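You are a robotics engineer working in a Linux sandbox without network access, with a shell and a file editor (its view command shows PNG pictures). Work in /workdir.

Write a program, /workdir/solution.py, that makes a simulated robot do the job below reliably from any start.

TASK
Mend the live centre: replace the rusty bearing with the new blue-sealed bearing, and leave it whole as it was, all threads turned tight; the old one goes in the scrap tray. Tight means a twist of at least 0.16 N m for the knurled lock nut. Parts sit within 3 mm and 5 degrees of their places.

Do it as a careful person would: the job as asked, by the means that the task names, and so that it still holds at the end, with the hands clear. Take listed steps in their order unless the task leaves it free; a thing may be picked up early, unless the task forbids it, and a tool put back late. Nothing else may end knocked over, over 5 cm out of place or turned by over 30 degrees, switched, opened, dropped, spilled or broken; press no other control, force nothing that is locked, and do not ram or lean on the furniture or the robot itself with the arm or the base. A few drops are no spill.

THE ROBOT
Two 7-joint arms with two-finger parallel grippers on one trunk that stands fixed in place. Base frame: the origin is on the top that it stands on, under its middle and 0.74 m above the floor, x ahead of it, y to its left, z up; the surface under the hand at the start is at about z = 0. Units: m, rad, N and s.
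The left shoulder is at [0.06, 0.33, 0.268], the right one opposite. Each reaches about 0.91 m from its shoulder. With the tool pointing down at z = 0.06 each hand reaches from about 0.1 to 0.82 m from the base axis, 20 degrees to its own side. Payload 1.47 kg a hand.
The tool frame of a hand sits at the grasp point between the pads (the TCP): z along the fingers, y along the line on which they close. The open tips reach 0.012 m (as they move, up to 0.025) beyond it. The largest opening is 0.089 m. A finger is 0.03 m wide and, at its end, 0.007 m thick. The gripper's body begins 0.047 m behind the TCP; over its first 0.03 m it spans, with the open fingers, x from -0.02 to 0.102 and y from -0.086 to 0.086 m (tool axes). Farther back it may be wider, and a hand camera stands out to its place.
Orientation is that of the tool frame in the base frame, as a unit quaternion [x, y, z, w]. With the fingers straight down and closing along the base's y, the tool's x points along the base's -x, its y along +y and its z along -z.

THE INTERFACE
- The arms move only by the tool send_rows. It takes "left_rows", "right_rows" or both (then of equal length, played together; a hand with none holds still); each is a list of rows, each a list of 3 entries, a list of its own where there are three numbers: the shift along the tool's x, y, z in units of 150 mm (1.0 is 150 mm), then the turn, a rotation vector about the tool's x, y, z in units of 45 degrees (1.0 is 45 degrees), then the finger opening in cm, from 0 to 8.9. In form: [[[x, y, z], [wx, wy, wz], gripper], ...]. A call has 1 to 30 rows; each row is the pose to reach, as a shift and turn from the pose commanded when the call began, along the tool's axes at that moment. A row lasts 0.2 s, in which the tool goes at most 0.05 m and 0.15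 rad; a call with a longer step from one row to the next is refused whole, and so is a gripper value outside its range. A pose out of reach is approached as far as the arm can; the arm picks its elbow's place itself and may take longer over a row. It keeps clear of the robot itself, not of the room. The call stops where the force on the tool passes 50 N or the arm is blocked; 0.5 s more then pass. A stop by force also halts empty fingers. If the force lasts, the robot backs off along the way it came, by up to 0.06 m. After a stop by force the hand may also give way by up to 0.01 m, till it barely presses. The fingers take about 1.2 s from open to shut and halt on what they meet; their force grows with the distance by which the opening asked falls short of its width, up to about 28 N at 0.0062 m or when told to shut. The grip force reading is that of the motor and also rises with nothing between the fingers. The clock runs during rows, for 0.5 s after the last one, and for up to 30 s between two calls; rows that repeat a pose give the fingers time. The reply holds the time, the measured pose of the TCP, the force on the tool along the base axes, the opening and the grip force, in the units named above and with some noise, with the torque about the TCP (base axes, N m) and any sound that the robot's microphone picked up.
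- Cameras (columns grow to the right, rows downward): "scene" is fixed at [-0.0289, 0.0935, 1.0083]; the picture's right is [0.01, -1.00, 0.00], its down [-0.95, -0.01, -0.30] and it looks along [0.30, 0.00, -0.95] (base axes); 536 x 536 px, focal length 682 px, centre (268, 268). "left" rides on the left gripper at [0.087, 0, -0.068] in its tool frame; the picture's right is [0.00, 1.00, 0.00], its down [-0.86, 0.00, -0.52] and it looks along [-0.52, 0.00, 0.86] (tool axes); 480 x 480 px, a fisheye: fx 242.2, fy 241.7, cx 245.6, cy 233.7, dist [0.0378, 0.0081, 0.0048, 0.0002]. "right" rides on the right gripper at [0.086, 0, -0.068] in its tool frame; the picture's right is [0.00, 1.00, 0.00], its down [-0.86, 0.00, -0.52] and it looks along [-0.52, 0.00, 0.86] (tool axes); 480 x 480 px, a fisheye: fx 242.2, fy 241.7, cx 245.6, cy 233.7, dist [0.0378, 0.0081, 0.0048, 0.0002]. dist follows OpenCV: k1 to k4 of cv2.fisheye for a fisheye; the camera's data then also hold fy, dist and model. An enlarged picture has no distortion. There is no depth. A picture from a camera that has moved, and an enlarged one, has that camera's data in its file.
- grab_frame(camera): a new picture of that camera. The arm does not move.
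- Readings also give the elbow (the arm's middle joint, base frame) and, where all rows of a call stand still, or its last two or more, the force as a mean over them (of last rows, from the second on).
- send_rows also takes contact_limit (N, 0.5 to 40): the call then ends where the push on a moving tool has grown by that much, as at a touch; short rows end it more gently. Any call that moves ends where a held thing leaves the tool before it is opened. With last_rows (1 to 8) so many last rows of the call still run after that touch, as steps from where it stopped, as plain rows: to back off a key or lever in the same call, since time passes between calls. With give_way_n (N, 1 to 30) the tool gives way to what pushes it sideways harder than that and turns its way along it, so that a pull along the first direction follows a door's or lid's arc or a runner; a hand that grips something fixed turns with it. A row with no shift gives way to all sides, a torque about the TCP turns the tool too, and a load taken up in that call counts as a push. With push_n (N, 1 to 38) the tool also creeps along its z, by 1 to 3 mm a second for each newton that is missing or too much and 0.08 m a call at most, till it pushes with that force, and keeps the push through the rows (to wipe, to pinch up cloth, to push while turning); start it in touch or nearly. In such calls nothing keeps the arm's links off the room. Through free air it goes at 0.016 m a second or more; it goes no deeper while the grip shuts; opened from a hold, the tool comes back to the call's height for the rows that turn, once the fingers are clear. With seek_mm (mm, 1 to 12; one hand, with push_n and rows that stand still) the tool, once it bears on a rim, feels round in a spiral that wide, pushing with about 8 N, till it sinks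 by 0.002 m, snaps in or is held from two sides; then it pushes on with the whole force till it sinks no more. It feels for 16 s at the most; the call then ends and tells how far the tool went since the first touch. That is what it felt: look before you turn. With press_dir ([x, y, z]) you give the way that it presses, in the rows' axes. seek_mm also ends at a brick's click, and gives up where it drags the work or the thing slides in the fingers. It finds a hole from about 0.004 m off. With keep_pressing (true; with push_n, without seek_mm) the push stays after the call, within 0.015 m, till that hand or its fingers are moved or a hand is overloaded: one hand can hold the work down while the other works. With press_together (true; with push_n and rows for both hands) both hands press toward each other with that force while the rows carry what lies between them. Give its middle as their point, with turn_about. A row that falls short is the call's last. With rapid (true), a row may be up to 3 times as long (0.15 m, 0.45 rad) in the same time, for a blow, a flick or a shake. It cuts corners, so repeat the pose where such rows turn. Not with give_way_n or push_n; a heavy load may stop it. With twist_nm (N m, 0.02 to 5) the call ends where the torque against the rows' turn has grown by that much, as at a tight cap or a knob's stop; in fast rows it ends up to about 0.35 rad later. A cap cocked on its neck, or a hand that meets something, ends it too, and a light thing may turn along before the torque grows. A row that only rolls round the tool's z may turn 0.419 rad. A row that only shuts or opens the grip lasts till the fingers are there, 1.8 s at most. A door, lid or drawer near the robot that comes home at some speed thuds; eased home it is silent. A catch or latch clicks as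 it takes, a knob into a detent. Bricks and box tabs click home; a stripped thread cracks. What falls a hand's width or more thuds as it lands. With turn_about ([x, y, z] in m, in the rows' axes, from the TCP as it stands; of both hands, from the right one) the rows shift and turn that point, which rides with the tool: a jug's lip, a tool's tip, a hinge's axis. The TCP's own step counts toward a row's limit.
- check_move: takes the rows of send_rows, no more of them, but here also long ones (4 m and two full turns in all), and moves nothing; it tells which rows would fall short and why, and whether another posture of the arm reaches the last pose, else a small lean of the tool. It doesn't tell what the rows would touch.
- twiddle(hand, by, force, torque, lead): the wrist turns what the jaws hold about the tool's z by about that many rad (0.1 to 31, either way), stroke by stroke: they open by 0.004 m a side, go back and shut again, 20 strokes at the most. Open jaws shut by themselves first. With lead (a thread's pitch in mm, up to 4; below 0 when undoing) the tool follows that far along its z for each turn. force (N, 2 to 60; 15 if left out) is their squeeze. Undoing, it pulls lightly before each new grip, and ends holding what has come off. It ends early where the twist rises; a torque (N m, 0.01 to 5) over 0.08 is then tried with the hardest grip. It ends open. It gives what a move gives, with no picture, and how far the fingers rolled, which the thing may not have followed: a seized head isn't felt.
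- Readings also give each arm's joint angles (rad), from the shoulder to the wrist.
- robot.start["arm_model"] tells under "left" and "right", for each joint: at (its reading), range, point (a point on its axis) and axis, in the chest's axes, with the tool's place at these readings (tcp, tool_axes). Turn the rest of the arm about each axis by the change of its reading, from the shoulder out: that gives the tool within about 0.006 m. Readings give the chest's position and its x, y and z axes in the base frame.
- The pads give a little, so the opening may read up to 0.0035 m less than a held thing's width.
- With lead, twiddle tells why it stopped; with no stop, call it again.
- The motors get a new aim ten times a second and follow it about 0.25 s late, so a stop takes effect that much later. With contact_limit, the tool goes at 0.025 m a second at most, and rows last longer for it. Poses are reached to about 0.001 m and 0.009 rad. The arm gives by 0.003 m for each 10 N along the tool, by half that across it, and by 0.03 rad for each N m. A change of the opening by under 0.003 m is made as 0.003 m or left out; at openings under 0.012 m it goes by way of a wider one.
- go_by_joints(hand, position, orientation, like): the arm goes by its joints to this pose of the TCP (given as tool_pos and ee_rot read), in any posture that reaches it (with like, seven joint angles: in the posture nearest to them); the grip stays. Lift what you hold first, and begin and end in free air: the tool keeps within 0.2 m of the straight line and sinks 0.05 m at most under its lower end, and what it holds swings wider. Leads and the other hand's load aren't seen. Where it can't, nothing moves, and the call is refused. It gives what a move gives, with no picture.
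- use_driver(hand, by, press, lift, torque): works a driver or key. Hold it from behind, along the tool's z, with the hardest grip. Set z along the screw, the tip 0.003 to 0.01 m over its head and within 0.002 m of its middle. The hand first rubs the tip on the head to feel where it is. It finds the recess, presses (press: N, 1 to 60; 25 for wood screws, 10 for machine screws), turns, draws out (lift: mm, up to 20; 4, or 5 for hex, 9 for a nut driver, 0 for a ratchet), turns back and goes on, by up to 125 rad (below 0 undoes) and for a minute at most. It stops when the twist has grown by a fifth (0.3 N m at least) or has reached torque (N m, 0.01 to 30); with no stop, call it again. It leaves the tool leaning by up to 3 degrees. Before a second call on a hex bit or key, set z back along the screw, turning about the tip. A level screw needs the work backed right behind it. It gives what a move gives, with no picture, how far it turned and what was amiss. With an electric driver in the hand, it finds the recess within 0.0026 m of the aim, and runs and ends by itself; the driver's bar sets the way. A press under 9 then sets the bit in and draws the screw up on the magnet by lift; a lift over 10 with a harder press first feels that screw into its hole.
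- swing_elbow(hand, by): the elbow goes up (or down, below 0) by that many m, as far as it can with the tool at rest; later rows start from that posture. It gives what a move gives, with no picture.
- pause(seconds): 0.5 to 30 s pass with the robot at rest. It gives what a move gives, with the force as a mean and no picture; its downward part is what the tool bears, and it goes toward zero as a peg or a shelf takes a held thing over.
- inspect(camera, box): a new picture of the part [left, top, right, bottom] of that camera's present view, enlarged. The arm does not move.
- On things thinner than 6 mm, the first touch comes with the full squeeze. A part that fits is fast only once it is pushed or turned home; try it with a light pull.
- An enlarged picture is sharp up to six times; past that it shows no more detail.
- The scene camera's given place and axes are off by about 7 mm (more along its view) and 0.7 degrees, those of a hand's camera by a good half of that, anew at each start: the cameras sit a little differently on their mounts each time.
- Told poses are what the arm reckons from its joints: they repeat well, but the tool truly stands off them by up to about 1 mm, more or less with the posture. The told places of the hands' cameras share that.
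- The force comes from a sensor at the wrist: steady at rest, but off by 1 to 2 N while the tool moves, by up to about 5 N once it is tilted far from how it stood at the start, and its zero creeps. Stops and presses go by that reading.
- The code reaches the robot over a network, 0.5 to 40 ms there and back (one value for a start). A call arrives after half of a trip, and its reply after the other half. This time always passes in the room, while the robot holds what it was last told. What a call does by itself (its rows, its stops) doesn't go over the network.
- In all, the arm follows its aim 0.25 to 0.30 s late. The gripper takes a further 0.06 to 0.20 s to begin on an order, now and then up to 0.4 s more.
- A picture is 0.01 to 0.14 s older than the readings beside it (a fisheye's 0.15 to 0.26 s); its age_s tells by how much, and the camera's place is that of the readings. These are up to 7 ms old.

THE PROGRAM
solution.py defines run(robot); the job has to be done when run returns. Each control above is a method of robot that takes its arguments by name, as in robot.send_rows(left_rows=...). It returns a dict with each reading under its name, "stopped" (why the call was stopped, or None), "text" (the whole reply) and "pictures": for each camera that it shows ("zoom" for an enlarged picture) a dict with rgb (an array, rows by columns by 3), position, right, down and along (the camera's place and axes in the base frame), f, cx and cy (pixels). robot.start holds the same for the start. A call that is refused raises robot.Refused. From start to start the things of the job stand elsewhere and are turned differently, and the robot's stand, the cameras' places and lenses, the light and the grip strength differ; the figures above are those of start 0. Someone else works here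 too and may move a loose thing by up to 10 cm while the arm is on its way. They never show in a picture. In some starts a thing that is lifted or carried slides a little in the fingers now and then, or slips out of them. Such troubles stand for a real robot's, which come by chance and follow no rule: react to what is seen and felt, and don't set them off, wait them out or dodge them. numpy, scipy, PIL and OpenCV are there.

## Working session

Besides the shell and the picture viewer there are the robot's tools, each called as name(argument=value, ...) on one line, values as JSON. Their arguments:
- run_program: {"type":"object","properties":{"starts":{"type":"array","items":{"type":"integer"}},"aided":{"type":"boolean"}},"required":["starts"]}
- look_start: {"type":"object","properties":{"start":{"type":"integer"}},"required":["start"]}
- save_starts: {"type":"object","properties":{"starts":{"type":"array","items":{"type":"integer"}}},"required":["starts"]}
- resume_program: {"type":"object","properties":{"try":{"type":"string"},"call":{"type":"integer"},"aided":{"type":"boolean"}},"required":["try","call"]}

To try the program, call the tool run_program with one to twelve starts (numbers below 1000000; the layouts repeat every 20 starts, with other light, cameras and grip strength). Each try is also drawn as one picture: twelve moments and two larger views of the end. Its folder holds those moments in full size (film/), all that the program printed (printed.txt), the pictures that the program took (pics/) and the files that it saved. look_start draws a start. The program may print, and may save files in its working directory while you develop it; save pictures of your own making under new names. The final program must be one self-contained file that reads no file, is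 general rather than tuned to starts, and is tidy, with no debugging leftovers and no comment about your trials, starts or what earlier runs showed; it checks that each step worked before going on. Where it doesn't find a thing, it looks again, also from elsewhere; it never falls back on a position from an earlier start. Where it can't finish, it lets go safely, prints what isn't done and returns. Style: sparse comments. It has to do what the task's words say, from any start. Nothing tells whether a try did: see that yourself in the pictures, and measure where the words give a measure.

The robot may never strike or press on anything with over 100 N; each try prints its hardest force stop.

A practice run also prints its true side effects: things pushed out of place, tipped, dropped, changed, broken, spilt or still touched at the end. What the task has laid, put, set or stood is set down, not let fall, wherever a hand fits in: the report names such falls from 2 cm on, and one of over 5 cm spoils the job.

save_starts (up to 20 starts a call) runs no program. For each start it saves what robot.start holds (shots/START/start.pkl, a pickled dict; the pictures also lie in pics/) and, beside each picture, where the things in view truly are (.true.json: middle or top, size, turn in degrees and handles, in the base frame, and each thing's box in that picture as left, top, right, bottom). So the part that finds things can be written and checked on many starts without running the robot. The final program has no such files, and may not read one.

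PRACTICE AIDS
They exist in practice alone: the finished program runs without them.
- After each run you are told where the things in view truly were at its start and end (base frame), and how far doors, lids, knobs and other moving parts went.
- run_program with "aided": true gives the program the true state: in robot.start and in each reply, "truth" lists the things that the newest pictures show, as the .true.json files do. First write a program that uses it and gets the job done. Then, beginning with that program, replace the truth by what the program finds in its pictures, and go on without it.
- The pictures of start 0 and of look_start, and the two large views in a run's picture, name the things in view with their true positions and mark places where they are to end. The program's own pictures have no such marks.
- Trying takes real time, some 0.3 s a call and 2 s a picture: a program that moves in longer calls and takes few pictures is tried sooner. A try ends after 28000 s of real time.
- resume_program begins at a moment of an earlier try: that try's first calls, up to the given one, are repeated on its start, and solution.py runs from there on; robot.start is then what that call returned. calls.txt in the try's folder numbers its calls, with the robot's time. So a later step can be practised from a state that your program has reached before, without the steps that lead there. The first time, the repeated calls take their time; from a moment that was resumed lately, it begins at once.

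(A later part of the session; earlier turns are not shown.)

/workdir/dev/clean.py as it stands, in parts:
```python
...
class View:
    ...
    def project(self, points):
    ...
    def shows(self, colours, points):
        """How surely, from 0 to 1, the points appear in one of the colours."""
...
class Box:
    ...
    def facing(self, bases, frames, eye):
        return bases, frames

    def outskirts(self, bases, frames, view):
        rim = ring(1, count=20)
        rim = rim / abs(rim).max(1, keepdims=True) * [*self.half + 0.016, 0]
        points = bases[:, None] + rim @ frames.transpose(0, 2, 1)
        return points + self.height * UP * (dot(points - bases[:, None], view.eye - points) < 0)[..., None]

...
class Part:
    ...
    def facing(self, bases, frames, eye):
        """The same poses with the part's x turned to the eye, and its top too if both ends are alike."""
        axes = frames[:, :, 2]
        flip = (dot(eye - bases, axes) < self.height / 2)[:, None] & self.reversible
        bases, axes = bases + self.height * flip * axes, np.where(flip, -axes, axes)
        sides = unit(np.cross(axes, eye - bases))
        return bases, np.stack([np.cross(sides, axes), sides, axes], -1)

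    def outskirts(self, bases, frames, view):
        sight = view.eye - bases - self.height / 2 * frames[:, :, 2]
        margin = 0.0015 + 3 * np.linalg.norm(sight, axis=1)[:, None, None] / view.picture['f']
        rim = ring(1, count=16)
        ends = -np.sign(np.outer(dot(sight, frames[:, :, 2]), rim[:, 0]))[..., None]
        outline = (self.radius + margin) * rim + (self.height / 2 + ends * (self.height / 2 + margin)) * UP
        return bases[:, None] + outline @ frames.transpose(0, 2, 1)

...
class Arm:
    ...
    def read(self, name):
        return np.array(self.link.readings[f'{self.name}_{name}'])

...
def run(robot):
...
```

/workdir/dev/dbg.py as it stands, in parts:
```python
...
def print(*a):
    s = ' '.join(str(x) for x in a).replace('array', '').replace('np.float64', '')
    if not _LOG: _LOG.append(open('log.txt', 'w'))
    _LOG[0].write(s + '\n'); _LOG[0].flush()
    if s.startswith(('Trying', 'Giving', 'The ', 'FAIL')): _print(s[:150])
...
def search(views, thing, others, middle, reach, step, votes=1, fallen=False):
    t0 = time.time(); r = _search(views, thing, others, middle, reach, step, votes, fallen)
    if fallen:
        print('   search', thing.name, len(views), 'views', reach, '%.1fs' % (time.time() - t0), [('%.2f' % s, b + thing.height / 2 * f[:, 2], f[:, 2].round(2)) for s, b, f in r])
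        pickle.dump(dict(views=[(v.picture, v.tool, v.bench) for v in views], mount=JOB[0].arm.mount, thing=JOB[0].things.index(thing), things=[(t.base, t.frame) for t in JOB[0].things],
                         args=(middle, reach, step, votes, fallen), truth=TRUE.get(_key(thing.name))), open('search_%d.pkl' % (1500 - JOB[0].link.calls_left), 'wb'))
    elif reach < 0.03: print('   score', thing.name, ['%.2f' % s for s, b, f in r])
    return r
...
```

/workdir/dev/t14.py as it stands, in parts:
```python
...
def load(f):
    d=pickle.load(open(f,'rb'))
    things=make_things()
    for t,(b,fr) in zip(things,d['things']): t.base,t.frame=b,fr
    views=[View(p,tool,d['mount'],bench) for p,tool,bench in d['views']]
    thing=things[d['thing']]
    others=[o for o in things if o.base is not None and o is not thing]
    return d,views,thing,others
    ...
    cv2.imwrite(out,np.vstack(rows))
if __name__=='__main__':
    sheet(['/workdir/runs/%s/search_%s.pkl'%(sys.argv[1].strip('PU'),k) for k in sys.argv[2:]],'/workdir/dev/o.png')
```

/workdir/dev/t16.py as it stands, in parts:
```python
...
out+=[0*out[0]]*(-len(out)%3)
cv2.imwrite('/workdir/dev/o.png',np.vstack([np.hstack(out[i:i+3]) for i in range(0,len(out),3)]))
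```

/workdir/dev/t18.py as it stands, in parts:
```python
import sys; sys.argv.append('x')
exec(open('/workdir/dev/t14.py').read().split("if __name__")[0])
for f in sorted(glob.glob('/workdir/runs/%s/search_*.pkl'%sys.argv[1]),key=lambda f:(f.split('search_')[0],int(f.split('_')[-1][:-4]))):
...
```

```bash
cd /workdir; awk '/Trying again: the blue bearing could not/{n++} n>=2' runs/023_start74/log.txt | grep -v "score\|share\|search" | cut -c1-200 | awk '/>> fit_on lock/{f=1} f' | head -150
```

```text
>> fit_on lock nut t=1098 #760
>> pick_up lock nut t=1098 #760
      #761 1099.4 send1 p=[0.1413, -0.0565, 0.1483] yaw=135 tilt=0.2 F=[-0.4, 0.1, -0.3] Tz=0.000 w=0.0536  
      #762 1101.2 go_b p=[0.1415, -0.0566, 0.4203] yaw=135 tilt=0.4 F=[-0.2, 0.1, -0.2] Tz=0.000 w=0.0536  
      #763 1103.1 go_b p=[-0.1364, -0.0929, 0.42] yaw=-157 tilt=0.3 F=[-0.3, 0.2, -0.2] Tz=0.000 w=0.0536  
      #764 1104.8 go_b p=[-0.1357, -0.0925, 0.1396] yaw=-157 tilt=0.3 F=[-0.4, 0.2, -0.2] Tz=0.000 w=0.0536  
   hover right [-0.1361 -0.0929  0.1395] strain 0.00 q [ 2.215 -0.435  0.044  2.73   0.03   0.848 -1.3  ]
   confirm lock nut True est [-0.1358 -0.094   0.    ] true [-0.134, -0.093, 0.009] tilt 167 z [-0.001, 0.02] @403 err [-1.8 -1.  -2.5]
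      #768 1106.0 send1 p=[-0.1361, -0.094, 0.1397] yaw=-157 tilt=0.3 F=[-0.5, 0.2, -0.1] Tz=0.000 w=0.0536  
   hover right [-0.1358 -0.094   0.1395] strain 0.00 q [ 2.217 -0.438  0.047  2.733  0.031  0.846 -1.299]
      #770 1107.2 send3 p=[-0.1351, -0.094, 0.0525] yaw=-157 tilt=0.3 F=[-0.3, -0.1, 0.0] Tz=0.000 w=0.0536  
      #771 1109.5 send9 p=[-0.1356, -0.0939, 0.0281] yaw=-157 tilt=0.3 F=[-0.3, 0.2, -0.2] Tz=0.010 w=0.0536 {'contact_limit': 5} 
      #772 1111.5 send2 p=[-0.1357, -0.0941, 0.0281] yaw=-157 tilt=0.3 F=[-0.3, 0.3, 0.1] Tz=0.000 w=0.0295  
>> centre lock nut t=1112 #772
      #773 1113.4 send5 p=[-0.1357, -0.0942, 0.0279] yaw=-67 tilt=0.2 F=[-0.3, 0.0, -0.1] Tz=0.000 w=0.0416  
      #774 1115.0 send2 p=[-0.1356, -0.0942, 0.0279] yaw=-67 tilt=0.2 F=[0.0, 0.2, 0.0] Tz=0.010 w=0.0295  
      #775 1117.2 send8 p=[-0.1353, -0.094, 0.1397] yaw=-67 tilt=0.2 F=[-0.3, 0.0, -1.0] Tz=0.000 w=0.0295  
>> screw_on  t=1117 #775
      #776 1118.9 go_b p=[-0.1359, -0.094, 0.4197] yaw=-67 tilt=0.3 F=[-0.1, 0.0, -0.7] Tz=-0.010 w=0.0295  
      #777 1120.8 go_b p=[0.1417, -0.0568, 0.42] yaw=-135 tilt=0.0 F=[-0.5, 0.0, -0.8] Tz=0.010 w=0.0295  
      #778 1122.5 go_b p=[0.1414, -0.0564, 0.1397] yaw=-135 tilt=0.1 F=[-0.2, 0.0, -0.8] Tz=0.000 w=0.0295  
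   hover right [ 0.1414 -0.0564  0.1395] strain 0.00 q [ 1.279 -0.532  0.002  2.8    0.002  0.873 -2.651]
   PEEK  lock nut true-expected (tool axes, mm) [ 0.1 -0.9  0.7] tilt 180 z [0.112, 0.125] @1122
      #781 1126.1 send14 p=[0.1415, -0.0563, 0.1124] yaw=-135 tilt=0.1 F=[-0.2, 0.2, -0.7] Tz=0.010 w=0.0295 {'contact_limit': 4} 
      #782 1131.9 send26 p=[0.1414, -0.0565, 0.1119] yaw=82 tilt=0.1 F=[-0.3, 0.2, -0.8] Tz=0.000 w=0.0295 {'twist_nm': 0.12} 
      #783 1134.4 send8 p=[0.1413, -0.0568, 0.1156] yaw=-135 tilt=0.1 F=[-0.3, 0.0, -0.3] Tz=0.000 w=0.0416  
      #784 1136.0 send1 p=[0.1414, -0.0567, 0.1156] yaw=-135 tilt=0.1 F=[-0.4, 0.0, -0.1] Tz=-0.010 w=0.0000  
Trying again: the lock nut has slipped out.
>> recover lock nut t=1136 #784
      #785 1137.5 send1 p=[0.1414, -0.0567, 0.1156] yaw=-135 tilt=0.1 F=[-0.5, 0.0, -0.4] Tz=0.000 w=0.0456  
      #786 1138.7 send3 p=[0.1411, -0.0567, 0.1503] yaw=-135 tilt=0.1 F=[-0.4, 0.4, -0.3] Tz=0.000 w=0.0456  
      #787 1139.9 send1 p=[0.1411, -0.0566, 0.1502] yaw=-135 tilt=0.1 F=[-0.4, 0.1, -0.4] Tz=0.000 w=0.0237  
      #788 1140.6 send1 p=[0.1411, -0.0566, 0.1502] yaw=-135 tilt=0.1 F=[-0.4, 0.2, -0.2] Tz=-0.010 w=0.0237  
   hover right [ 0.1415 -0.0563  0.1505] strain 0.00 q [ 1.295 -0.555 -0.014  2.782 -0.007  0.913 -2.642]
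      #790 1143.9 send14 p=[0.1414, -0.0569, 0.1156] yaw=-135 tilt=0.1 F=[-0.6, -0.2, 0.8] Tz=0.000 w=0.0237 {'contact_limit': 5} stopped in row 14 (right hand): the force on the tool change
      #791 1145.1 send3 p=[0.1411, -0.0567, 0.151] yaw=-135 tilt=0.2 F=[-0.1, 0.3, -0.3] Tz=-0.010 w=0.0237  
   felt lock nut True 0.6 mm over its seat
>> fit_on lock nut t=1145 #791
>> unscrew  t=1145 #791
      #792 1146.5 send1 p=[0.1411, -0.0567, 0.1508] yaw=-135 tilt=0.1 F=[-0.2, 0.2, -0.3] Tz=-0.010 w=0.0435  
      #793 1149.8 go_b p=[0.1415, -0.0563, 0.1394] yaw=90 tilt=0.1 F=[-0.4, 0.2, -0.3] Tz=0.000 w=0.0435  
   hover right [ 0.1415 -0.0563  0.1395] strain 0.00 q [ 1.26  -0.527  0.023  2.796  0.016  0.873 -0.302]
      #795 1150.6 send1 p=[0.1416, -0.0565, 0.1302] yaw=90 tilt=0.1 F=[-0.4, 0.3, -0.1] Tz=0.010 w=0.0435  
      #796 1153.0 send9 p=[0.1416, -0.0565, 0.1052] yaw=90 tilt=0.1 F=[-0.2, 0.2, -0.1] Tz=0.000 w=0.0435 {'contact_limit': 5} 
      #797 1154.5 send2 p=[0.1415, -0.0565, 0.1052] yaw=90 tilt=0.1 F=[-0.3, 0.1, 0.1] Tz=0.000 w=0.0293  
      #798 1159.9 send24 p=[0.1418, -0.0562, 0.1088] yaw=-127 tilt=0.0 F=[-0.3, 0.1, -0.7] Tz=0.000 w=0.0293  
      #799 1161.7 send6 p=[0.1415, -0.0566, 0.1206] yaw=-127 tilt=0.0 F=[-0.1, 0.1, -1.0] Tz=0.000 w=0.0293 {'contact_limit': 6} 
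   mount 0.7824703778932616 [-0.0004  0.0029 -0.0037  0.0051  0.0005 -0.0168] [ 0.1415 -0.0563  0.    ]
      #800 1162.8 send2 p=[0.1417, -0.0565, 0.1397] yaw=-127 tilt=0.0 F=[-0.1, 0.3, -0.8] Tz=0.000 w=0.0293  
>> park lock nut t=1163 #800
      #801 1164.7 go_b p=[0.0683, 0.1196, 0.1398] yaw=-157 tilt=0.2 F=[-0.6, 0.1, -0.7] Tz=0.000 w=0.0293  
   hover right [0.0688 0.1192 0.1395] strain 0.00 q [ 1.583  0.051 -0.033  2.251  0.005  0.841 -1.991]
   PEEK  lock nut true-expected (tool axes, mm) [ 0.4 -0.5  0.8] tilt 180 z [0.112, 0.125] @1165
      #804 1166.2 send3 p=[0.069, 0.1192, 0.053] yaw=-158 tilt=0.1 F=[-0.4, 0.1, -0.6] Tz=0.010 w=0.0293  
      #805 1168.7 send10 p=[0.0686, 0.1197, 0.0282] yaw=-158 tilt=0.1 F=[-0.3, 0.1, 0.2] Tz=0.000 w=0.0293 {'contact_limit': 4} stopped in row 10 (right hand): the force on the tool change
      #806 1170.1 send2 p=[0.0686, 0.1197, 0.0282] yaw=-158 tilt=0.1 F=[-0.1, 0.1, -0.2] Tz=0.010 w=0.0433  
      #807 1172.2 send8 p=[0.0688, 0.1194, 0.1398] yaw=-158 tilt=0.1 F=[-0.4, 0.1, -0.3] Tz=0.000 w=0.0433  
>> pick_up lock nut t=1172 #807
      #808 1173.4 send1 p=[0.0688, 0.1194, 0.1397] yaw=-158 tilt=0.1 F=[-0.2, 0.0, -0.4] Tz=0.000 w=0.0532  
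      #809 1177.3 go_b p=[0.069, 0.1194, 0.1391] yaw=45 tilt=0.1 F=[-0.2, 0.2, -0.3] Tz=0.010 w=0.0532  
   hover right [0.0688 0.1192 0.1395] strain 0.14 q [ 1.497  0.049  0.052  2.257 -0.002  0.834  0.764]
   confirm lock nut True est [0.068  0.1199 0.    ] true [0.068, 0.119, 0.007] tilt 180 z [0.0, 0.013] @1177 err [-0.   0.9 -0.5]
      #813 1178.5 send1 p=[0.0681, 0.1196, 0.14] yaw=45 tilt=0.3 F=[-0.4, 0.2, -0.5] Tz=0.000 w=0.0532  
   hover right [0.068  0.1199 0.1395] strain 0.09 q [ 1.499  0.047  0.054  2.255 -0.002  0.836  0.766]
      #815 1179.7 send3 p=[0.0682, 0.1202, 0.0531] yaw=45 tilt=0.1 F=[-0.4, 0.3, -0.1] Tz=0.010 w=0.0532  
      #816 1182.1 send9 p=[0.068, 0.1202, 0.0275] yaw=45 tilt=0.1 F=[-0.4, 0.3, -0.1] Tz=0.010 w=0.0532 {'contact_limit': 5} 
      #817 1183.6 send2 p=[0.068, 0.1203, 0.0277] yaw=45 tilt=0.1 F=[-0.3, 0.2, -0.1] Tz=0.020 w=0.0293  
>> centre lock nut t=1184 #817
      #818 1185.6 send5 p=[0.0677, 0.1203, 0.0276] yaw=135 tilt=0.3 F=[-0.1, 0.2, -0.3] Tz=0.010 w=0.0416  
      #819 1187.1 send2 p=[0.0679, 0.1203, 0.0276] yaw=135 tilt=0.3 F=[-0.3, 0.4, 0.3] Tz=0.000 w=0.0293  
      #820 1189.3 send8 p=[0.0675, 0.1196, 0.1404] yaw=135 tilt=0.3 F=[-0.3, 0.4, -0.8] Tz=0.000 w=0.0293  
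>> screw_on  t=1189 #820
      #821 1192.2 go_b p=[0.142, -0.0561, 0.1397] yaw=-135 tilt=0.1 F=[-0.1, 0.2, -0.6] Tz=0.010 w=0.0293  
   hover right [ 0.1414 -0.0564  0.1395] strain 0.00 q [ 1.285 -0.527 -0.003  2.796 -0.005  0.873 -2.642]
   PEEK  lock nut true-expected (tool axes, mm) [-0.   0.1 -0.3] tilt 180 z [0.112, 0.125] @1192
      #824 1195.8 send14 p=[0.1416, -0.0561, 0.1119] yaw=-135 tilt=0.1 F=[-0.5, 0.2, -0.5] Tz=0.010 w=0.0293 {'contact_limit': 4} 
      #825 1201.6 send26 p=[0.1416, -0.0566, 0.1111] yaw=82 tilt=0.2 F=[-0.3, 0.1, -0.7] Tz=0.010 w=0.0293 {'twist_nm': 0.12} 
      #826 1204.1 send8 p=[0.1414, -0.0566, 0.1156] yaw=-135 tilt=0.3 F=[-0.5, 0.2, -0.3] Tz=0.000 w=0.0416  
      #827 1205.7 send1 p=[0.1414, -0.0565, 0.1156] yaw=-135 tilt=0.3 F=[-0.3, 0.3, -0.4] Tz=0.000 w=0.0000  
Trying again: the lock nut has slipped out.
>> recover lock nut t=1206 #827
      #828 1207.2 send1 p=[0.1414, -0.0565, 0.1156] yaw=-135 tilt=0.3 F=[-0.5, 0.1, -0.4] Tz=0.000 w=0.0461  
      #829 1208.4 send3 p=[0.1411, -0.0564, 0.1507] yaw=-135 tilt=0.3 F=[-0.3, 0.0, -0.4] Tz=0.000 w=0.0461  
      #830 1209.8 send1 p=[0.1411, -0.0563, 0.1507] yaw=-135 tilt=0.3 F=[-0.3, 0.1, -0.3] Tz=0.000 w=0.0239  
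      #831 1210.5 send1 p=[0.1411, -0.0563, 0.1507] yaw=-135 tilt=0.3 F=[-0.3, 0.1, -0.2] Tz=0.000 w=0.0239  
   hover right [ 0.1415 -0.0563  0.1505] strain 0.00 q [ 1.3   -0.559 -0.017  2.784 -0.014  0.911 -2.634]
      #833 1214.0 send14 p=[0.1417, -0.0561, 0.1154] yaw=-135 tilt=0.3 F=[-0.3, 0.3, 0.5] Tz=0.010 w=0.0239 {'contact_limit': 5} stopped in row 14 (right hand): the force on the tool change
      #834 1215.1 send3 p=[0.1413, -0.0567, 0.1503] yaw=-135 tilt=0.3 F=[-0.3, 0.1, -0.1] Tz=0.000 w=0.0239  
   felt lock nut True 0.4 mm over its seat
>> fit_on lock nut t=1215 #834
>> unscrew  t=1215 #834
      #835 1216.3 send1 p=[0.1413, -0.0567, 0.1504] yaw=-135 tilt=0.3 F=[-0.4, 0.0, -0.4] Tz=0.000 w=0.0440  
      #836 1219.7 go_b p=[0.1417, -0.0562, 0.1395] yaw=90 tilt=0.2 F=[-0.4, 0.0, 0.0] Tz=0.010 w=0.0440  
   hover right [ 0.1415 -0.0563  0.1395] strain 0.00 q [ 1.241 -0.527  0.042  2.798  0.028  0.873 -0.312]
      #838 1220.4 send1 p=[0.1416, -0.0565, 0.1294] yaw=90 tilt=0.3 F=[-0.5, 0.2, -0.4] Tz=0.010 w=0.0440  
      #839 1222.8 send9 p=[0.1416, -0.0566, 0.1051] yaw=90 tilt=0.1 F=[-0.3, 0.4, -0.3] Tz=0.010 w=0.0440 {'contact_limit': 5} 
      #840 1224.3 send2 p=[0.1416, -0.0565, 0.1052] yaw=90 tilt=0.1 F=[-0.6, 0.2, 0.1] Tz=0.020 w=0.0295  
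      #841 1229.7 send24 p=[0.1412, -0.0565, 0.1091] yaw=-127 tilt=0.1 F=[-0.3, 0.4, -0.8] Tz=0.000 w=0.0295  
      #842 1231.5 send6 p=[0.1413, -0.0558, 0.1209] yaw=-127 tilt=0.1 F=[-0.4, 0.0, -0.8] Tz=0.000 w=0.0295 {'contact_limit': 6} 
   mount 0.7825211682497503 [-0.0004  0.0029 -0.0037  0.005   0.0005 -0.0168] [ 0.1415 -0.0563  0.    ]
      #843 1232.7 send2 p=[0.1412, -0.0562, 0.1397] yaw=-127 tilt=0.1 F=[-0.2, 0.1, -1.1] Tz=0.010 w=0.0295  
>> park lock nut t=1233 #843
The test lets the lock nut fall at 6 of 8 [0.069 0.119 0.14 ]
      #844 1235.0 send8 p=[0.0682, 0.12, 0.1397] yaw=-128 tilt=0.2 F=[-0.2, 0.5, -0.1] Tz=0.010 w=0.0328  
      SOUND heard: thud
      #845 1236.8 send3 p=[0.0681, 0.1189, 0.1395] yaw=-128 tilt=0.2 F=[-0.3, 0.1, -0.4] Tz=0.000 w=0.0000  
Trying again: the lock nut has slipped out.
>> recover lock nut t=1237 #845
      #846 1238.3 send1 p=[0.0681, 0.1189, 0.1394] yaw=-128 tilt=0.2 F=[-0.3, 0.2, -0.3] Tz=0.000 w=0.0461  
      #847 1239.1 send1 p=[0.0692, 0.1188, 0.1505] yaw=-128 tilt=0.2 F=[-0.4, 0.1, -0.5] Tz=0.000 w=0.0461  
      #848 1240.5 send1 p=[0.0692, 0.1189, 0.1505] yaw=-128 tilt=0.2 F=[-0.5, 0.2, -0.5] Tz=0.000 w=0.0239  
      #849 1242.1 go_b p=[0.1414, -0.0565, 0.1504] yaw=-158 tilt=0.2 F=[-0.4, 0.0, -0.2] Tz=0.000 w=0.0239  
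   hover right [ 0.1415 -0.0563  0.1505] strain 0.00 q [ 1.283 -0.552 -0.003  2.779  0.002  0.916 -2.255]
      #851 1245.5 send14 p=[0.1417, -0.0561, 0.1089] yaw=-157 tilt=0.2 F=[-0.3, 0.1, -0.1] Tz=0.010 w=0.0239 {'contact_limit': 5} 
      #852 1246.7 send3 p=[0.1418, -0.0561, 0.1511] yaw=-157 tilt=0.2 F=[-0.5, 0.3, -0.2] Tz=-0.010 w=0.0239  
   felt lock nut False -6.1 mm over its seat
>> hunt lock nut t=1247 #852
      #853 1248.1 go_b p=[0.0186, 0.0325, 0.3007] yaw=-120 tilt=0.3 F=[-0.3, 0.0, -0.3] Tz=0.000 w=0.0239  
      #855 1249.7 go_b p=[0.0189, 0.0327, 0.4203] yaw=-120 tilt=0.1 F=[-0.6, 0.3, -0.4] Tz=0.000 w=0.0239  
      #856 1251.7 go_b p=[-0.0311, 0.1193, 0.4198] yaw=180 tilt=0.3 F=[-0.3, 0.2, -0.2] Tz=0.000 w=0.0239  
      #857 1252.9 go_b p=[-0.0313, 0.1185, 0.2997] yaw=180 tilt=0.4 F=[-0.3, -0.3, -0.7] Tz=0.010 w=0.0239  
      #859 1254.2 go_b p=[-0.0312, 0.119, 0.3303] yaw=180 tilt=0.3 F=[-0.6, 0.2, -0.4] Tz=0.000 w=0.0239  
      #860 1258.0 go_b p=[0.1693, 0.1191, 0.3298] yaw=0 tilt=0.2 F=[-0.5, 0.2, -0.4] Tz=0.000 w=0.0239  
      #861 1259.0 go_b p=[0.169, 0.1187, 0.3002] yaw=0 tilt=0.2 F=[-0.5, 0.3, -0.1] Tz=0.000 w=0.0239  
      #863 1261.3 go_b p=[0.1184, 0.0326, 0.3005] yaw=-60 tilt=0.4 F=[-0.4, 0.2, -0.2] Tz=0.000 w=0.0239  
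      #865 1270.5 go_b p=[0.1322, 0.0148, 0.2208] yaw=-60 tilt=0.1 F=[-0.4, 0.0, -0.4] Tz=0.010 w=0.0239  
      #868 1276.0 go_b p=[0.014, 0.0839, 0.2202] yaw=180 tilt=0.2 F=[-0.2, 0.3, -0.5] Tz=0.010 w=0.0239  
      #871 1277.9 go_b p=[0.0135, 0.0831, 0.4203] yaw=180 tilt=0.1 F=[-0.4, 0.1, -0.2] Tz=0.010 w=0.0239  
      #872 1279.9 go_b p=[0.0538, 0.0145, 0.4201] yaw=-120 tilt=0.4 F=[-0.4, 0.2, -0.3] Tz=0.000 w=0.0239  
      #873 1281.3 go_b p=[0.0533, 0.0154, 0.2201] yaw=-120 tilt=0.4 F=[-0.3, 0.3, -0.1] Tz=0.010 w=0.0239  
      #876 1282.6 go_b p=[0.0533, 0.0152, 0.25] yaw=-120 tilt=0.1 F=[-0.4, 0.3, -0.6] Tz=0.000 w=0.0239  
      REFUSED go_by_joints it found no way there; nothing moved
      #877 1283.6 go_b p=[0.0532, 0.015, 0.3303] yaw=-120 tilt=0.3 F=[-0.4, 0.2, -0.5] Tz=0.000 w=0.0239  
      #878 1288.1 go_b p=[0.2325, 0.1594, 0.3304] yaw=28 tilt=0.0 F=[-0.6, -0.1, -0.1] Tz=0.000 w=0.0239  
      #881 1290.3 go_b p=[0.2281, 0.0006, 0.3305] yaw=-31 tilt=0.3 F=[-0.3, 0.3, -0.2] Tz=0.000 w=0.0239  
   examine lock nut True [0.0928 0.0832 0.0148] est [0.0882 0.085  0.    ] true [0.089, 0.085, 0.007] tilt 180 z [0.0, 0.013] @1290 err [-0.8  0.  -0.5] [0. 0. 1.]
The hunt ends: lock nut at [0.088 0.085 0.006] tilt 0 true ([0.089, 0.085, 0.007], 180)
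>> fit_on lock nut t=1290 #883
>> pick_up lock nut t=1290 #883
      #884 1292.2 send1 p=[0.2281, 0.0007, 0.3304] yaw=-31 tilt=0.1 F=[-0.4, 0.3, -0.5] Tz=0.000 w=0.0540  
      #885 1293.9 go_b p=[0.0447, 0.1027, 0.1341] yaw=-22 tilt=23.0 F=[0.2, 0.0, -0.2] Tz=0.000 w=0.0540  
   hover right [0.0442 0.1032 0.1345] strain 1.03 q [ 1.716  0.162  0.051  2.124 -0.379  1.115  2.372]
   confirm lock nut True est [0.0883 0.0852 0.    ] true [0.089, 0.085, 0.007] tilt 180 z [0.0, 0.013] @1294 err [-0.7  0.2 -0.5]
      #889 1295.1 send1 p=[0.0446, 0.1033, 0.1347] yaw=-23 tilt=23.1 F=[0.1, 0.2, -0.2] Tz=-0.010 w=0.0540  
   hover right [0.0443 0.1034 0.1345] strain 0.98 q [ 1.716  0.164  0.051  2.119 -0.379  1.121  2.374]
      #891 1296.2 send3 p=[0.0758, 0.0901, 0.054] yaw=-23 tilt=23.1 F=[0.0, 0.5, -0.3] Tz=-0.020 w=0.0540  
      #892 1298.6 send9 p=[0.084, 0.087, 0.0313] yaw=-23 tilt=22.9 F=[0.1, 0.4, -0.2] Tz=-0.020 w=0.0540 {'contact_limit': 5} 
      #893 1300.4 send2 p=[0.0839, 0.0871, 0.0314] yaw=-23 tilt=23.0 F=[-0.1, 0.3, -0.4] Tz=0.000 w=0.0300  
      #894 1302.5 send8 p=[0.0438, 0.1033, 0.1346] yaw=-23 tilt=23.0 F=[0.1, 0.1, -0.9] Tz=-0.010 w=0.0300  
>> park lock nut t=1302 #894
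```

```bash
cd /workdir; ls runs/023_start74/pics | sed -n '1,400p' | grep zoom | tr '\n' ' ' | cut -c1-1500; echo; grep -n "confirm" runs/023_start*/log.txt | grep -v tray | cut -c1-170 | awk -F'est' '{print $1, $2}' | sed 's/\[[^]]*\] true//' | head -60; sed -n 1,12p runs/023_start74/calls.txt
```

```text
006_zoom.json 006_zoom.png 009_zoom.json 009_zoom.png 014_zoom.json 014_zoom.png 020_zoom.json 020_zoom.png 053_zoom.json 053_zoom.png 056_zoom.json 056_zoom.png 059_zoom.json 059_zoom.png 065_zoom.json 065_zoom.png 069_zoom.json 069_zoom.png 185_zoom.json 185_zoom.png 188_zoom.json 188_zoom.png 193_zoom.json 193_zoom.png 202_zoom.json 202_zoom.png 225_zoom.json 225_zoom.png 230_zoom.json 230_zoom.png 233_zoom.json 233_zoom.png 238_zoom.json 238_zoom.png 244_zoom.json 244_zoom.png 247_zoom.json 247_zoom.png 261_zoom.json 261_zoom.png 317_zoom.json 317_zoom.png 320_zoom.json 320_zoom.png 323_zoom.json 323_zoom.png 329_zoom.json 329_zoom.png 336_zoom.json 336_zoom.png 399_zoom.json 399_zoom.png 402_zoom.json 402_zoom.png 407_zoom.json 407_zoom.png 411_zoom.json 411_zoom.png 414_zoom.json 414_zoom.png 417_zoom.json 417_zoom.png 422_zoom.json 422_zoom.png 453_zoom.json 453_zoom.png 456_zoom.json 456_zoom.png 459_zoom.json 459_zoom.png 462_zoom.json 462_zoom.png 465_zoom.json 465_zoom.png 469_zoom.json 469_zoom.png 474_zoom.json 474_zoom.png 487_zoom.json 487_zoom.png 496_zoom.json 496_zoom.png 505_zoom.json 505_zoom.png 526_zoom.json 526_zoom.png 530_zoom.json 530_zoom.png 533_zoom.json 533_zoom.png 536_zoom.json 536_zoom.png 542_zoom.json 542_zoom.png 560_zoom.json 560_zoom.png 590_zoom.json 590_zoom.png 594_zoom.json 594_zoom.png 599_zoom.json 599_zoom.png 603_zoom.json 603_zoom.png 606_zoom.json 606_zoom.png 644_zoom.json 644_zoom.png 675_zoom.json 675_zoom.png 678_zoom.json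 6

runs/023_start64/log.txt:72:   confirm cone head True    [0.168, 0.122, 0.044] tilt 0 z [0.0, 0.089] @103 err [0.2 0.5 0.5]
runs/023_start64/log.txt:229:   confirm lock nut True    [0.26, 0.059, 0.007] tilt 0 z [0.0, 0.013] @361 err [ 0.1  0.7 -0.5]
runs/023_start65/log.txt:165:   confirm red bearing True    [0.106, 0.099, 0.006] tilt 0 z [0.0, 0.011] @247 err [-0.3  0.6 -0.5]
runs/023_start65/log.txt:232:   confirm spacer True    [0.259, -0.105, 0.009] tilt 0 z [0.0, 0.018] @330 err [0.6 0.8 0. ]
runs/023_start65/log.txt:297:   confirm rusty bearing True    [0.228, -0.203, 0.006] tilt 0 z [0.0, 0.012] @413 err [ 0.9 -0.1  0. ]
runs/023_start65/log.txt:340:   confirm rusty bearing True    [0.208, -0.252, 0.01] tilt 180 z [0.004, 0.016] @472 err [0.5 0.7 0. ]
runs/023_start67/log.txt:73:   confirm cone head True    [0.157, 0.64, 0.044] tilt 0 z [0.0, 0.089] @103 err [0.9 0.1 0.5]
runs/023_start67/log.txt:192:   confirm lock nut True    [0.275, 0.664, 0.007] tilt 0 z [0.0, 0.013] @310 err [ 1.4 -0.1 -0.5]
runs/023_start67/log.txt:259:   confirm red bearing True    [0.152, 0.617, 0.006] tilt 180 z [0.0, 0.011] @397 err [ 0.1 -0.2 -0.5]
runs/023_start67/log.txt:308:   confirm red bearing True    [0.2, 0.601, 0.006] tilt 180 z [0.0, 0.011] @454 err [ 1.2 -0.2 -0.5]
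runs/023_start67/log.txt:377:   confirm blue bearing True    [0.038, 0.796, 0.006] tilt 0 z [0.0, 0.012] @528 err [ 1.2 -0.3  0. ]
runs/023_start67/log.txt:469:   confirm blue bearing True    [0.132, 0.506, 0.006] tilt 180 z [0.0, 0.012] @647 err [-0.7 -0.3  0. ]
runs/023_start67/log.txt:491:   confirm blue bearing True    [0.012, 0.661, 0.006] tilt 180 z [0.0, 0.012] @662 err [ 0.3 -0.2  0. ]
runs/023_start67/log.txt:523:   confirm spacer True    [0.169, 0.817, 0.009] tilt 0 z [0.0, 0.018] @726 err [ 1.8 -0.3  0. ]
runs/023_start68/log.txt:89:   confirm cone head True    [0.284, 0.088, 0.044] tilt 0 z [0.0, 0.089] @125 err [ 0.5 -0.9  0.5]
runs/023_start68/log.txt:224:   confirm red bearing True    [0.19, 0.076, 0.006] tilt 180 z [0.0, 0.011] @332 err [ 0.3 -0.5 -0.5]
runs/023_start74/log.txt:231:   confirm lock nut True    [-0.081, -0.306, 0.007] tilt 180 z [0.0, 0.013] @376 err [-1.   1.6 -0.5]
runs/023_start74/log.txt:307:   confirm red bearing True    [0.141, -0.057, 0.072] tilt 0 z [0.066, 0.077] @403 err [-296.1 -143.5  -66.5]
runs/023_start74/log.txt:391:   confirm rusty bearing True    [0.381, -0.363, 0.006] tilt 0 z [0.0, 0.012] @583 err [0.2 0.  0. ]
runs/023_start74/log.txt:436:   confirm rusty bearing True    [0.327, -0.403, 0.006] tilt 180 z [0.0, 0.012] @643 err [ 0.3 -0.8  0. ]
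runs/023_start74/log.txt:475:   confirm blue bearing True    [0.044, 0.141, 0.006] tilt 0 z [0.0, 0.012] @673 err [-0.8  0.2  0. ]
runs/023_start74/log.txt:513:   confirm blue bearing True    [0.077, 0.189, 0.006] tilt 0 z [0.0, 0.012] @727 err [0.9 0.1 0. ]
runs/023_start74/log.txt:535:   confirm blue bearing True    [0.068, 0.12, 0.006] tilt 0 z [0.0, 0.012] @748 err [-0.1 -0.9  0. ]
runs/023_start74/log.txt:618:   confirm blue bearing True    [0.082, 0.112, 0.021] tilt 90 z [-0.006, 0.049] @806 err [ 181.7 -459.7  -15.
runs/023_start74/log.txt:667:   confirm blue bearing True    [0.201, -0.169, 0.006] tilt 0 z [0.0, 0.012] @900 err [-0.1  0.1  0. ]
runs/023_start74/log.txt:711:   confirm blue bearing True    [-0.105, -0.129, 0.091] tilt 0 z [0.085, 0.098] @916 err [ 71.7   0.1 -85. ]
runs/023_start74/log.txt:755:   confirm blue bearing True    [0.068, 0.118, 0.006] tilt 0 z [0.0, 0.012] @959 err [0.2 0.3 0. ]
runs/023_start74/log.txt:784:   confirm spacer True    [0.05, -0.095, 0.009] tilt 0 z [0.0, 0.018] @996 err [-0.2 -0.5  0. ]
runs/023_start74/log.txt:808:   confirm spacer True    [0.07, 0.119, 0.009] tilt 0 z [0.0, 0.018] @1022 err [-1.1  0.7  0. ]
runs/023_start74/log.txt:842:   confirm red bearing True    [0.141, -0.057, 0.072] tilt 0 z [0.066, 0.077] @403 err [-286.6 -116.8  -66.5]
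runs/023_start74/log.txt:878:   confirm lock nut True    [-0.134, -0.093, 0.009] tilt 167 z [-0.001, 0.02] @403 err [-1.8 -1.  -2.5]
runs/023_start74/log.txt:936:   confirm lock nut True    [0.068, 0.119, 0.007] tilt 180 z [0.0, 0.013] @1177 err [-0.   0.9 -0.5]
runs/023_start74/log.txt:1023:   confirm lock nut True    [0.089, 0.085, 0.007] tilt 180 z [0.0, 0.013] @1294 err [-0.7  0.2 -0.5]
1 3.3 s go_by_joints
2 3.3 s check_move
3 6.4 s go_by_joints
4 6.6 s grab_frame
5 6.7 s inspect
6 8.4 s go_by_joints
7 8.6 s grab_frame
8 8.7 s inspect
9 12.5 s go_by_joints
10 13.8 s go_by_joints
11 14.0 s grab_frame
12 14.1 s inspect
```

```bash
cd /workdir; cat > dev/t19.py <<'E'
import re,sys,cv2,glob,numpy as np
def pic(run,line):
    L=open(f'/workdir/runs/{run}/log.txt').read().split('\n')
    for l in L[line:]:
        m=re.match(r'\s+#(\d+) ',l)
        if m: n=int(m.group(1)); break
    fs=sorted((int(f.split('/')[-1].split('_')[0]),f) for f in glob.glob(f'/workdir/runs/{run}/pics/*_zoom.png'))
    k,f=min(fs,key=lambda x:abs(x[0]-(n-1)))
    im=cv2.imread(f); s=im.shape[0]; c=im[s//5:s-s//5,s//5:s-s//5]
    c=cv2.resize(c,(400,400),interpolation=cv2.INTER_CUBIC)
    c=(255*(c/255.)**0.7).astype(np.uint8)
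    t=re.search(r'confirm (.*?) True.*tilt (\d+)',L[line-1])
    cv2.putText(c,f'{run[4:]} {t.group(1)} {t.group(2)}',(3,14),0,0.5,(255,255,255),1); return c
A=[('023_start64',229),('023_start67',192),('023_start74',231),('023_start74',936),
('023_start65',165),('023_start67',259),('023_start67',377),('023_start67',469),
('023_start65',297),('023_start74',436),('023_start74',878),('023_start74',1023)]
ims=[pic(*a) for a in A]
cv2.imwrite('/workdir/dev/o.png',np.vstack([np.hstack(ims[i:i+4]) for i in range(0,12,4)]))
E
python3 dev/t19.py
```

```text
(no output)
```

View /workdir/dev/o.png

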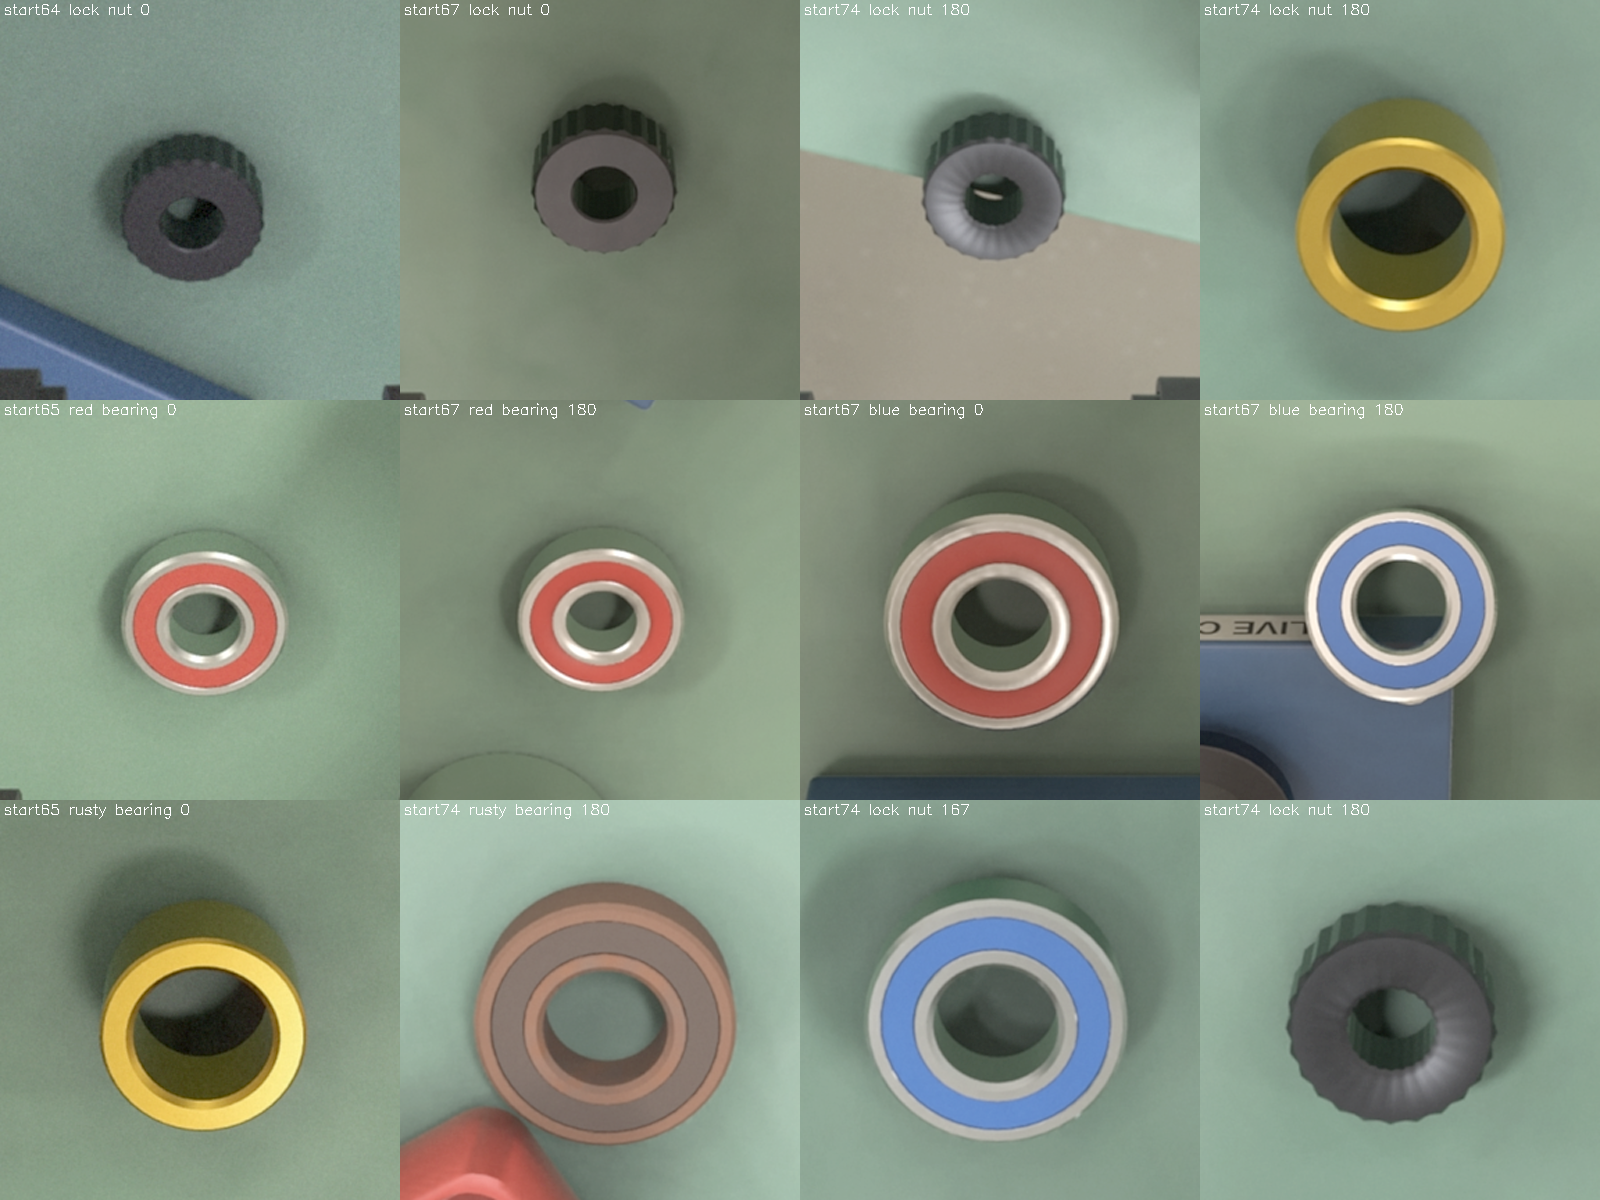

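```bash
cd /workdir; ls runs/023_start68/search*; cat > dev/t20.py <<'E'
import sys
A=sys.argv[:]
exec(open('/workdir/dev/t14.py').read().split("if __name__")[0])
d,views,thing,others=load('/workdir/runs/%s/search_%s.pkl'%(A[1],A[2]))
c=np.array(eval(A[3])); R=float(A[4]) if len(A)>4 else 0.05
finds=search(views,thing,others,c,0.012,0.002,d['args'][3],True); print([(round(s,2),b+thing.height/2*f[:,2],f[:,2]) for s,b,f in finds])
row=[]
for v in views:
    u=v.project(c); h=int(max(12,v.picture['f']*R/np.linalg.norm(c-v.eye)))
    im=cv2.copyMakeBorder(v.picture['rgb'][...,::-1],400,400,400,400,0); x,y=int(u[0])+400-h,int(u[1])+400-h
    if x<0 or y<0 or x+2*h>im.shape[1] or y+2*h>im.shape[0]: continue
    im=cv2.resize(im[y:y+2*h,x:x+2*h],(400,400),interpolation=cv2.INTER_CUBIC); k=200/h
    if finds:
        s,b,fr=finds[0]; B,F=thing.facing(b[None],fr[None],v.eye); txt=[]
        for (cc,p),col in zip(thing.probes,[(0,255,255),(255,0,255),(0,255,0),(255,255,255)]):
            P=B[0]+p@F[0].T; txt.append('%.2f'%v.shows(cc,P).mean())
            for w in v.project(P): cv2.circle(im,tuple(((w+400-[x,y])*k).astype(int).tolist()),2,col,-1)
        P=thing.outskirts(B,F,v)[0]; txt.append('%.2f'%v.shows(thing.ground,P).mean())
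        for w in v.project(P): cv2.circle(im,tuple(((w+400-[x,y])*k).astype(int).tolist()),2,(0,0,255),-1)
        cv2.putText(im,' '.join(txt),(3,14),0,0.5,(255,255,255),1)
    row.append(im)
row+=[np.zeros((400,400,3),np.uint8)]*(-len(row)%3)
cv2.imwrite('/workdir/dev/o.png',np.vstack([np.hstack(row[i:i+3]) for i in range(0,len(row),3)]))
E
f=$(ls runs/023_start68/search_2[4-5]*.pkl | head -1 | sed 's/.*search_//;s/.pkl//'); python3 dev/t20.py 023_start68 $f "[0.186,0.08,0.018]"; grep -h -A3 "screw_on" runs/020_start4[346]/printed.txt runs/020_start{28,38,52}/printed.txt | grep "contact_limit" | cut -c1-120;  grep -h -A5 ">> screw_on" runs/020_start*/printed.txt | grep "contact_limit" | cut -c1-150
```

```text
runs/023_start68/search_195.pkl
runs/023_start68/search_212.pkl
runs/023_start68/search_242.pkl
runs/023_start68/search_252.pkl
runs/023_start68/search_258.pkl
runs/023_start68/search_266.pkl
runs/023_start68/search_274.pkl
runs/023_start68/search_280.pkl
runs/023_start68/search_70.pkl
runs/023_start68/search_85.pkl
[(np.float64(0.25), array([0.187, 0.079, 0.018]), array([-0.707,  0.707,  0.   ]))]
      #308 467.4 send14 p=[0.2604, 0.1602, 0.1152] yaw=90 tilt=0.2 F=[0.0, 0.0, 0.0] Tz=-0.010 w=0.0290 {'contact_limit'
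      #258 413.4 send14 p=[0.2601, 0.1604, 0.1158] yaw=-135 tilt=0.3 F=[0.5, 0.3, 0.7] Tz=0.000 w=0.0294 {'contact_limit
      #241 386.3 send14 p=[0.2102, 0.0091, 0.1155] yaw=-67 tilt=0.1 F=[-0.8, -0.2, 0.0] Tz=-0.010 w=0.0296 {'contact_lim
      #244 396.7 send14 p=[0.2106, -0.0897, 0.1161] yaw=135 tilt=0.2 F=[0.1, 0.0, 0.0] Tz=-0.010 w=0.0300 {'contact_limi
      #281 430.1 send14 p=[0.2604, 0.1596, 0.1153] yaw=90 tilt=0.1 F=[0.0, 0.9, 0.0] Tz=0.010 w=0.0289 {'contact_limit':
      #249 391.2 send14 p=[0.2107, -0.0902, 0.1156] yaw=-157 tilt=0.0 F=[0.1, 0.3, 0.7] Tz=0.010 w=0.0299 {'contact_limi
      #244 396.7 send14 p=[0.2106, -0.0897, 0.1161] yaw=135 tilt=0.2 F=[0.1, 0.0, 0.0] Tz=-0.010 w=0.0300 {'contact_limit': 4} stopped in row 13 (righ
      #281 430.1 send14 p=[0.2604, 0.1596, 0.1153] yaw=90 tilt=0.1 F=[0.0, 0.9, 0.0] Tz=0.010 w=0.0289 {'contact_limit': 4} stopped in row 14 (left ha
      #308 467.4 send14 p=[0.2604, 0.1602, 0.1152] yaw=90 tilt=0.2 F=[0.0, 0.0, 0.0] Tz=-0.010 w=0.0290 {'contact_limit': 4} stopped in row 14 (left h
      #258 413.4 send14 p=[0.2601, 0.1604, 0.1158] yaw=-135 tilt=0.3 F=[0.5, 0.3, 0.7] Tz=0.000 w=0.0294 {'contact_limit': 4} stopped in row 14 (right
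      #241 386.3 send14 p=[0.2102, 0.0091, 0.1155] yaw=-67 tilt=0.1 F=[-0.8, -0.2, 0.0] Tz=-0.010 w=0.0296 {'contact_limit': 4} stopped in row 14 (lef
      #245 397.1 send14 p=[0.2111, 0.5104, 0.1148] yaw=180 tilt=0.2 F=[-0.6, 0.0, 0.6] Tz=0.000 w=0.0291 {'contact_limit': 4} stopped in row 14 (left 
      #249 391.2 send14 p=[0.2107, -0.0902, 0.1156] yaw=-157 tilt=0.0 F=[0.1, 0.3, 0.7] Tz=0.010 w=0.0299 {'contact_limit': 4} stopped in row 14 (righ
```

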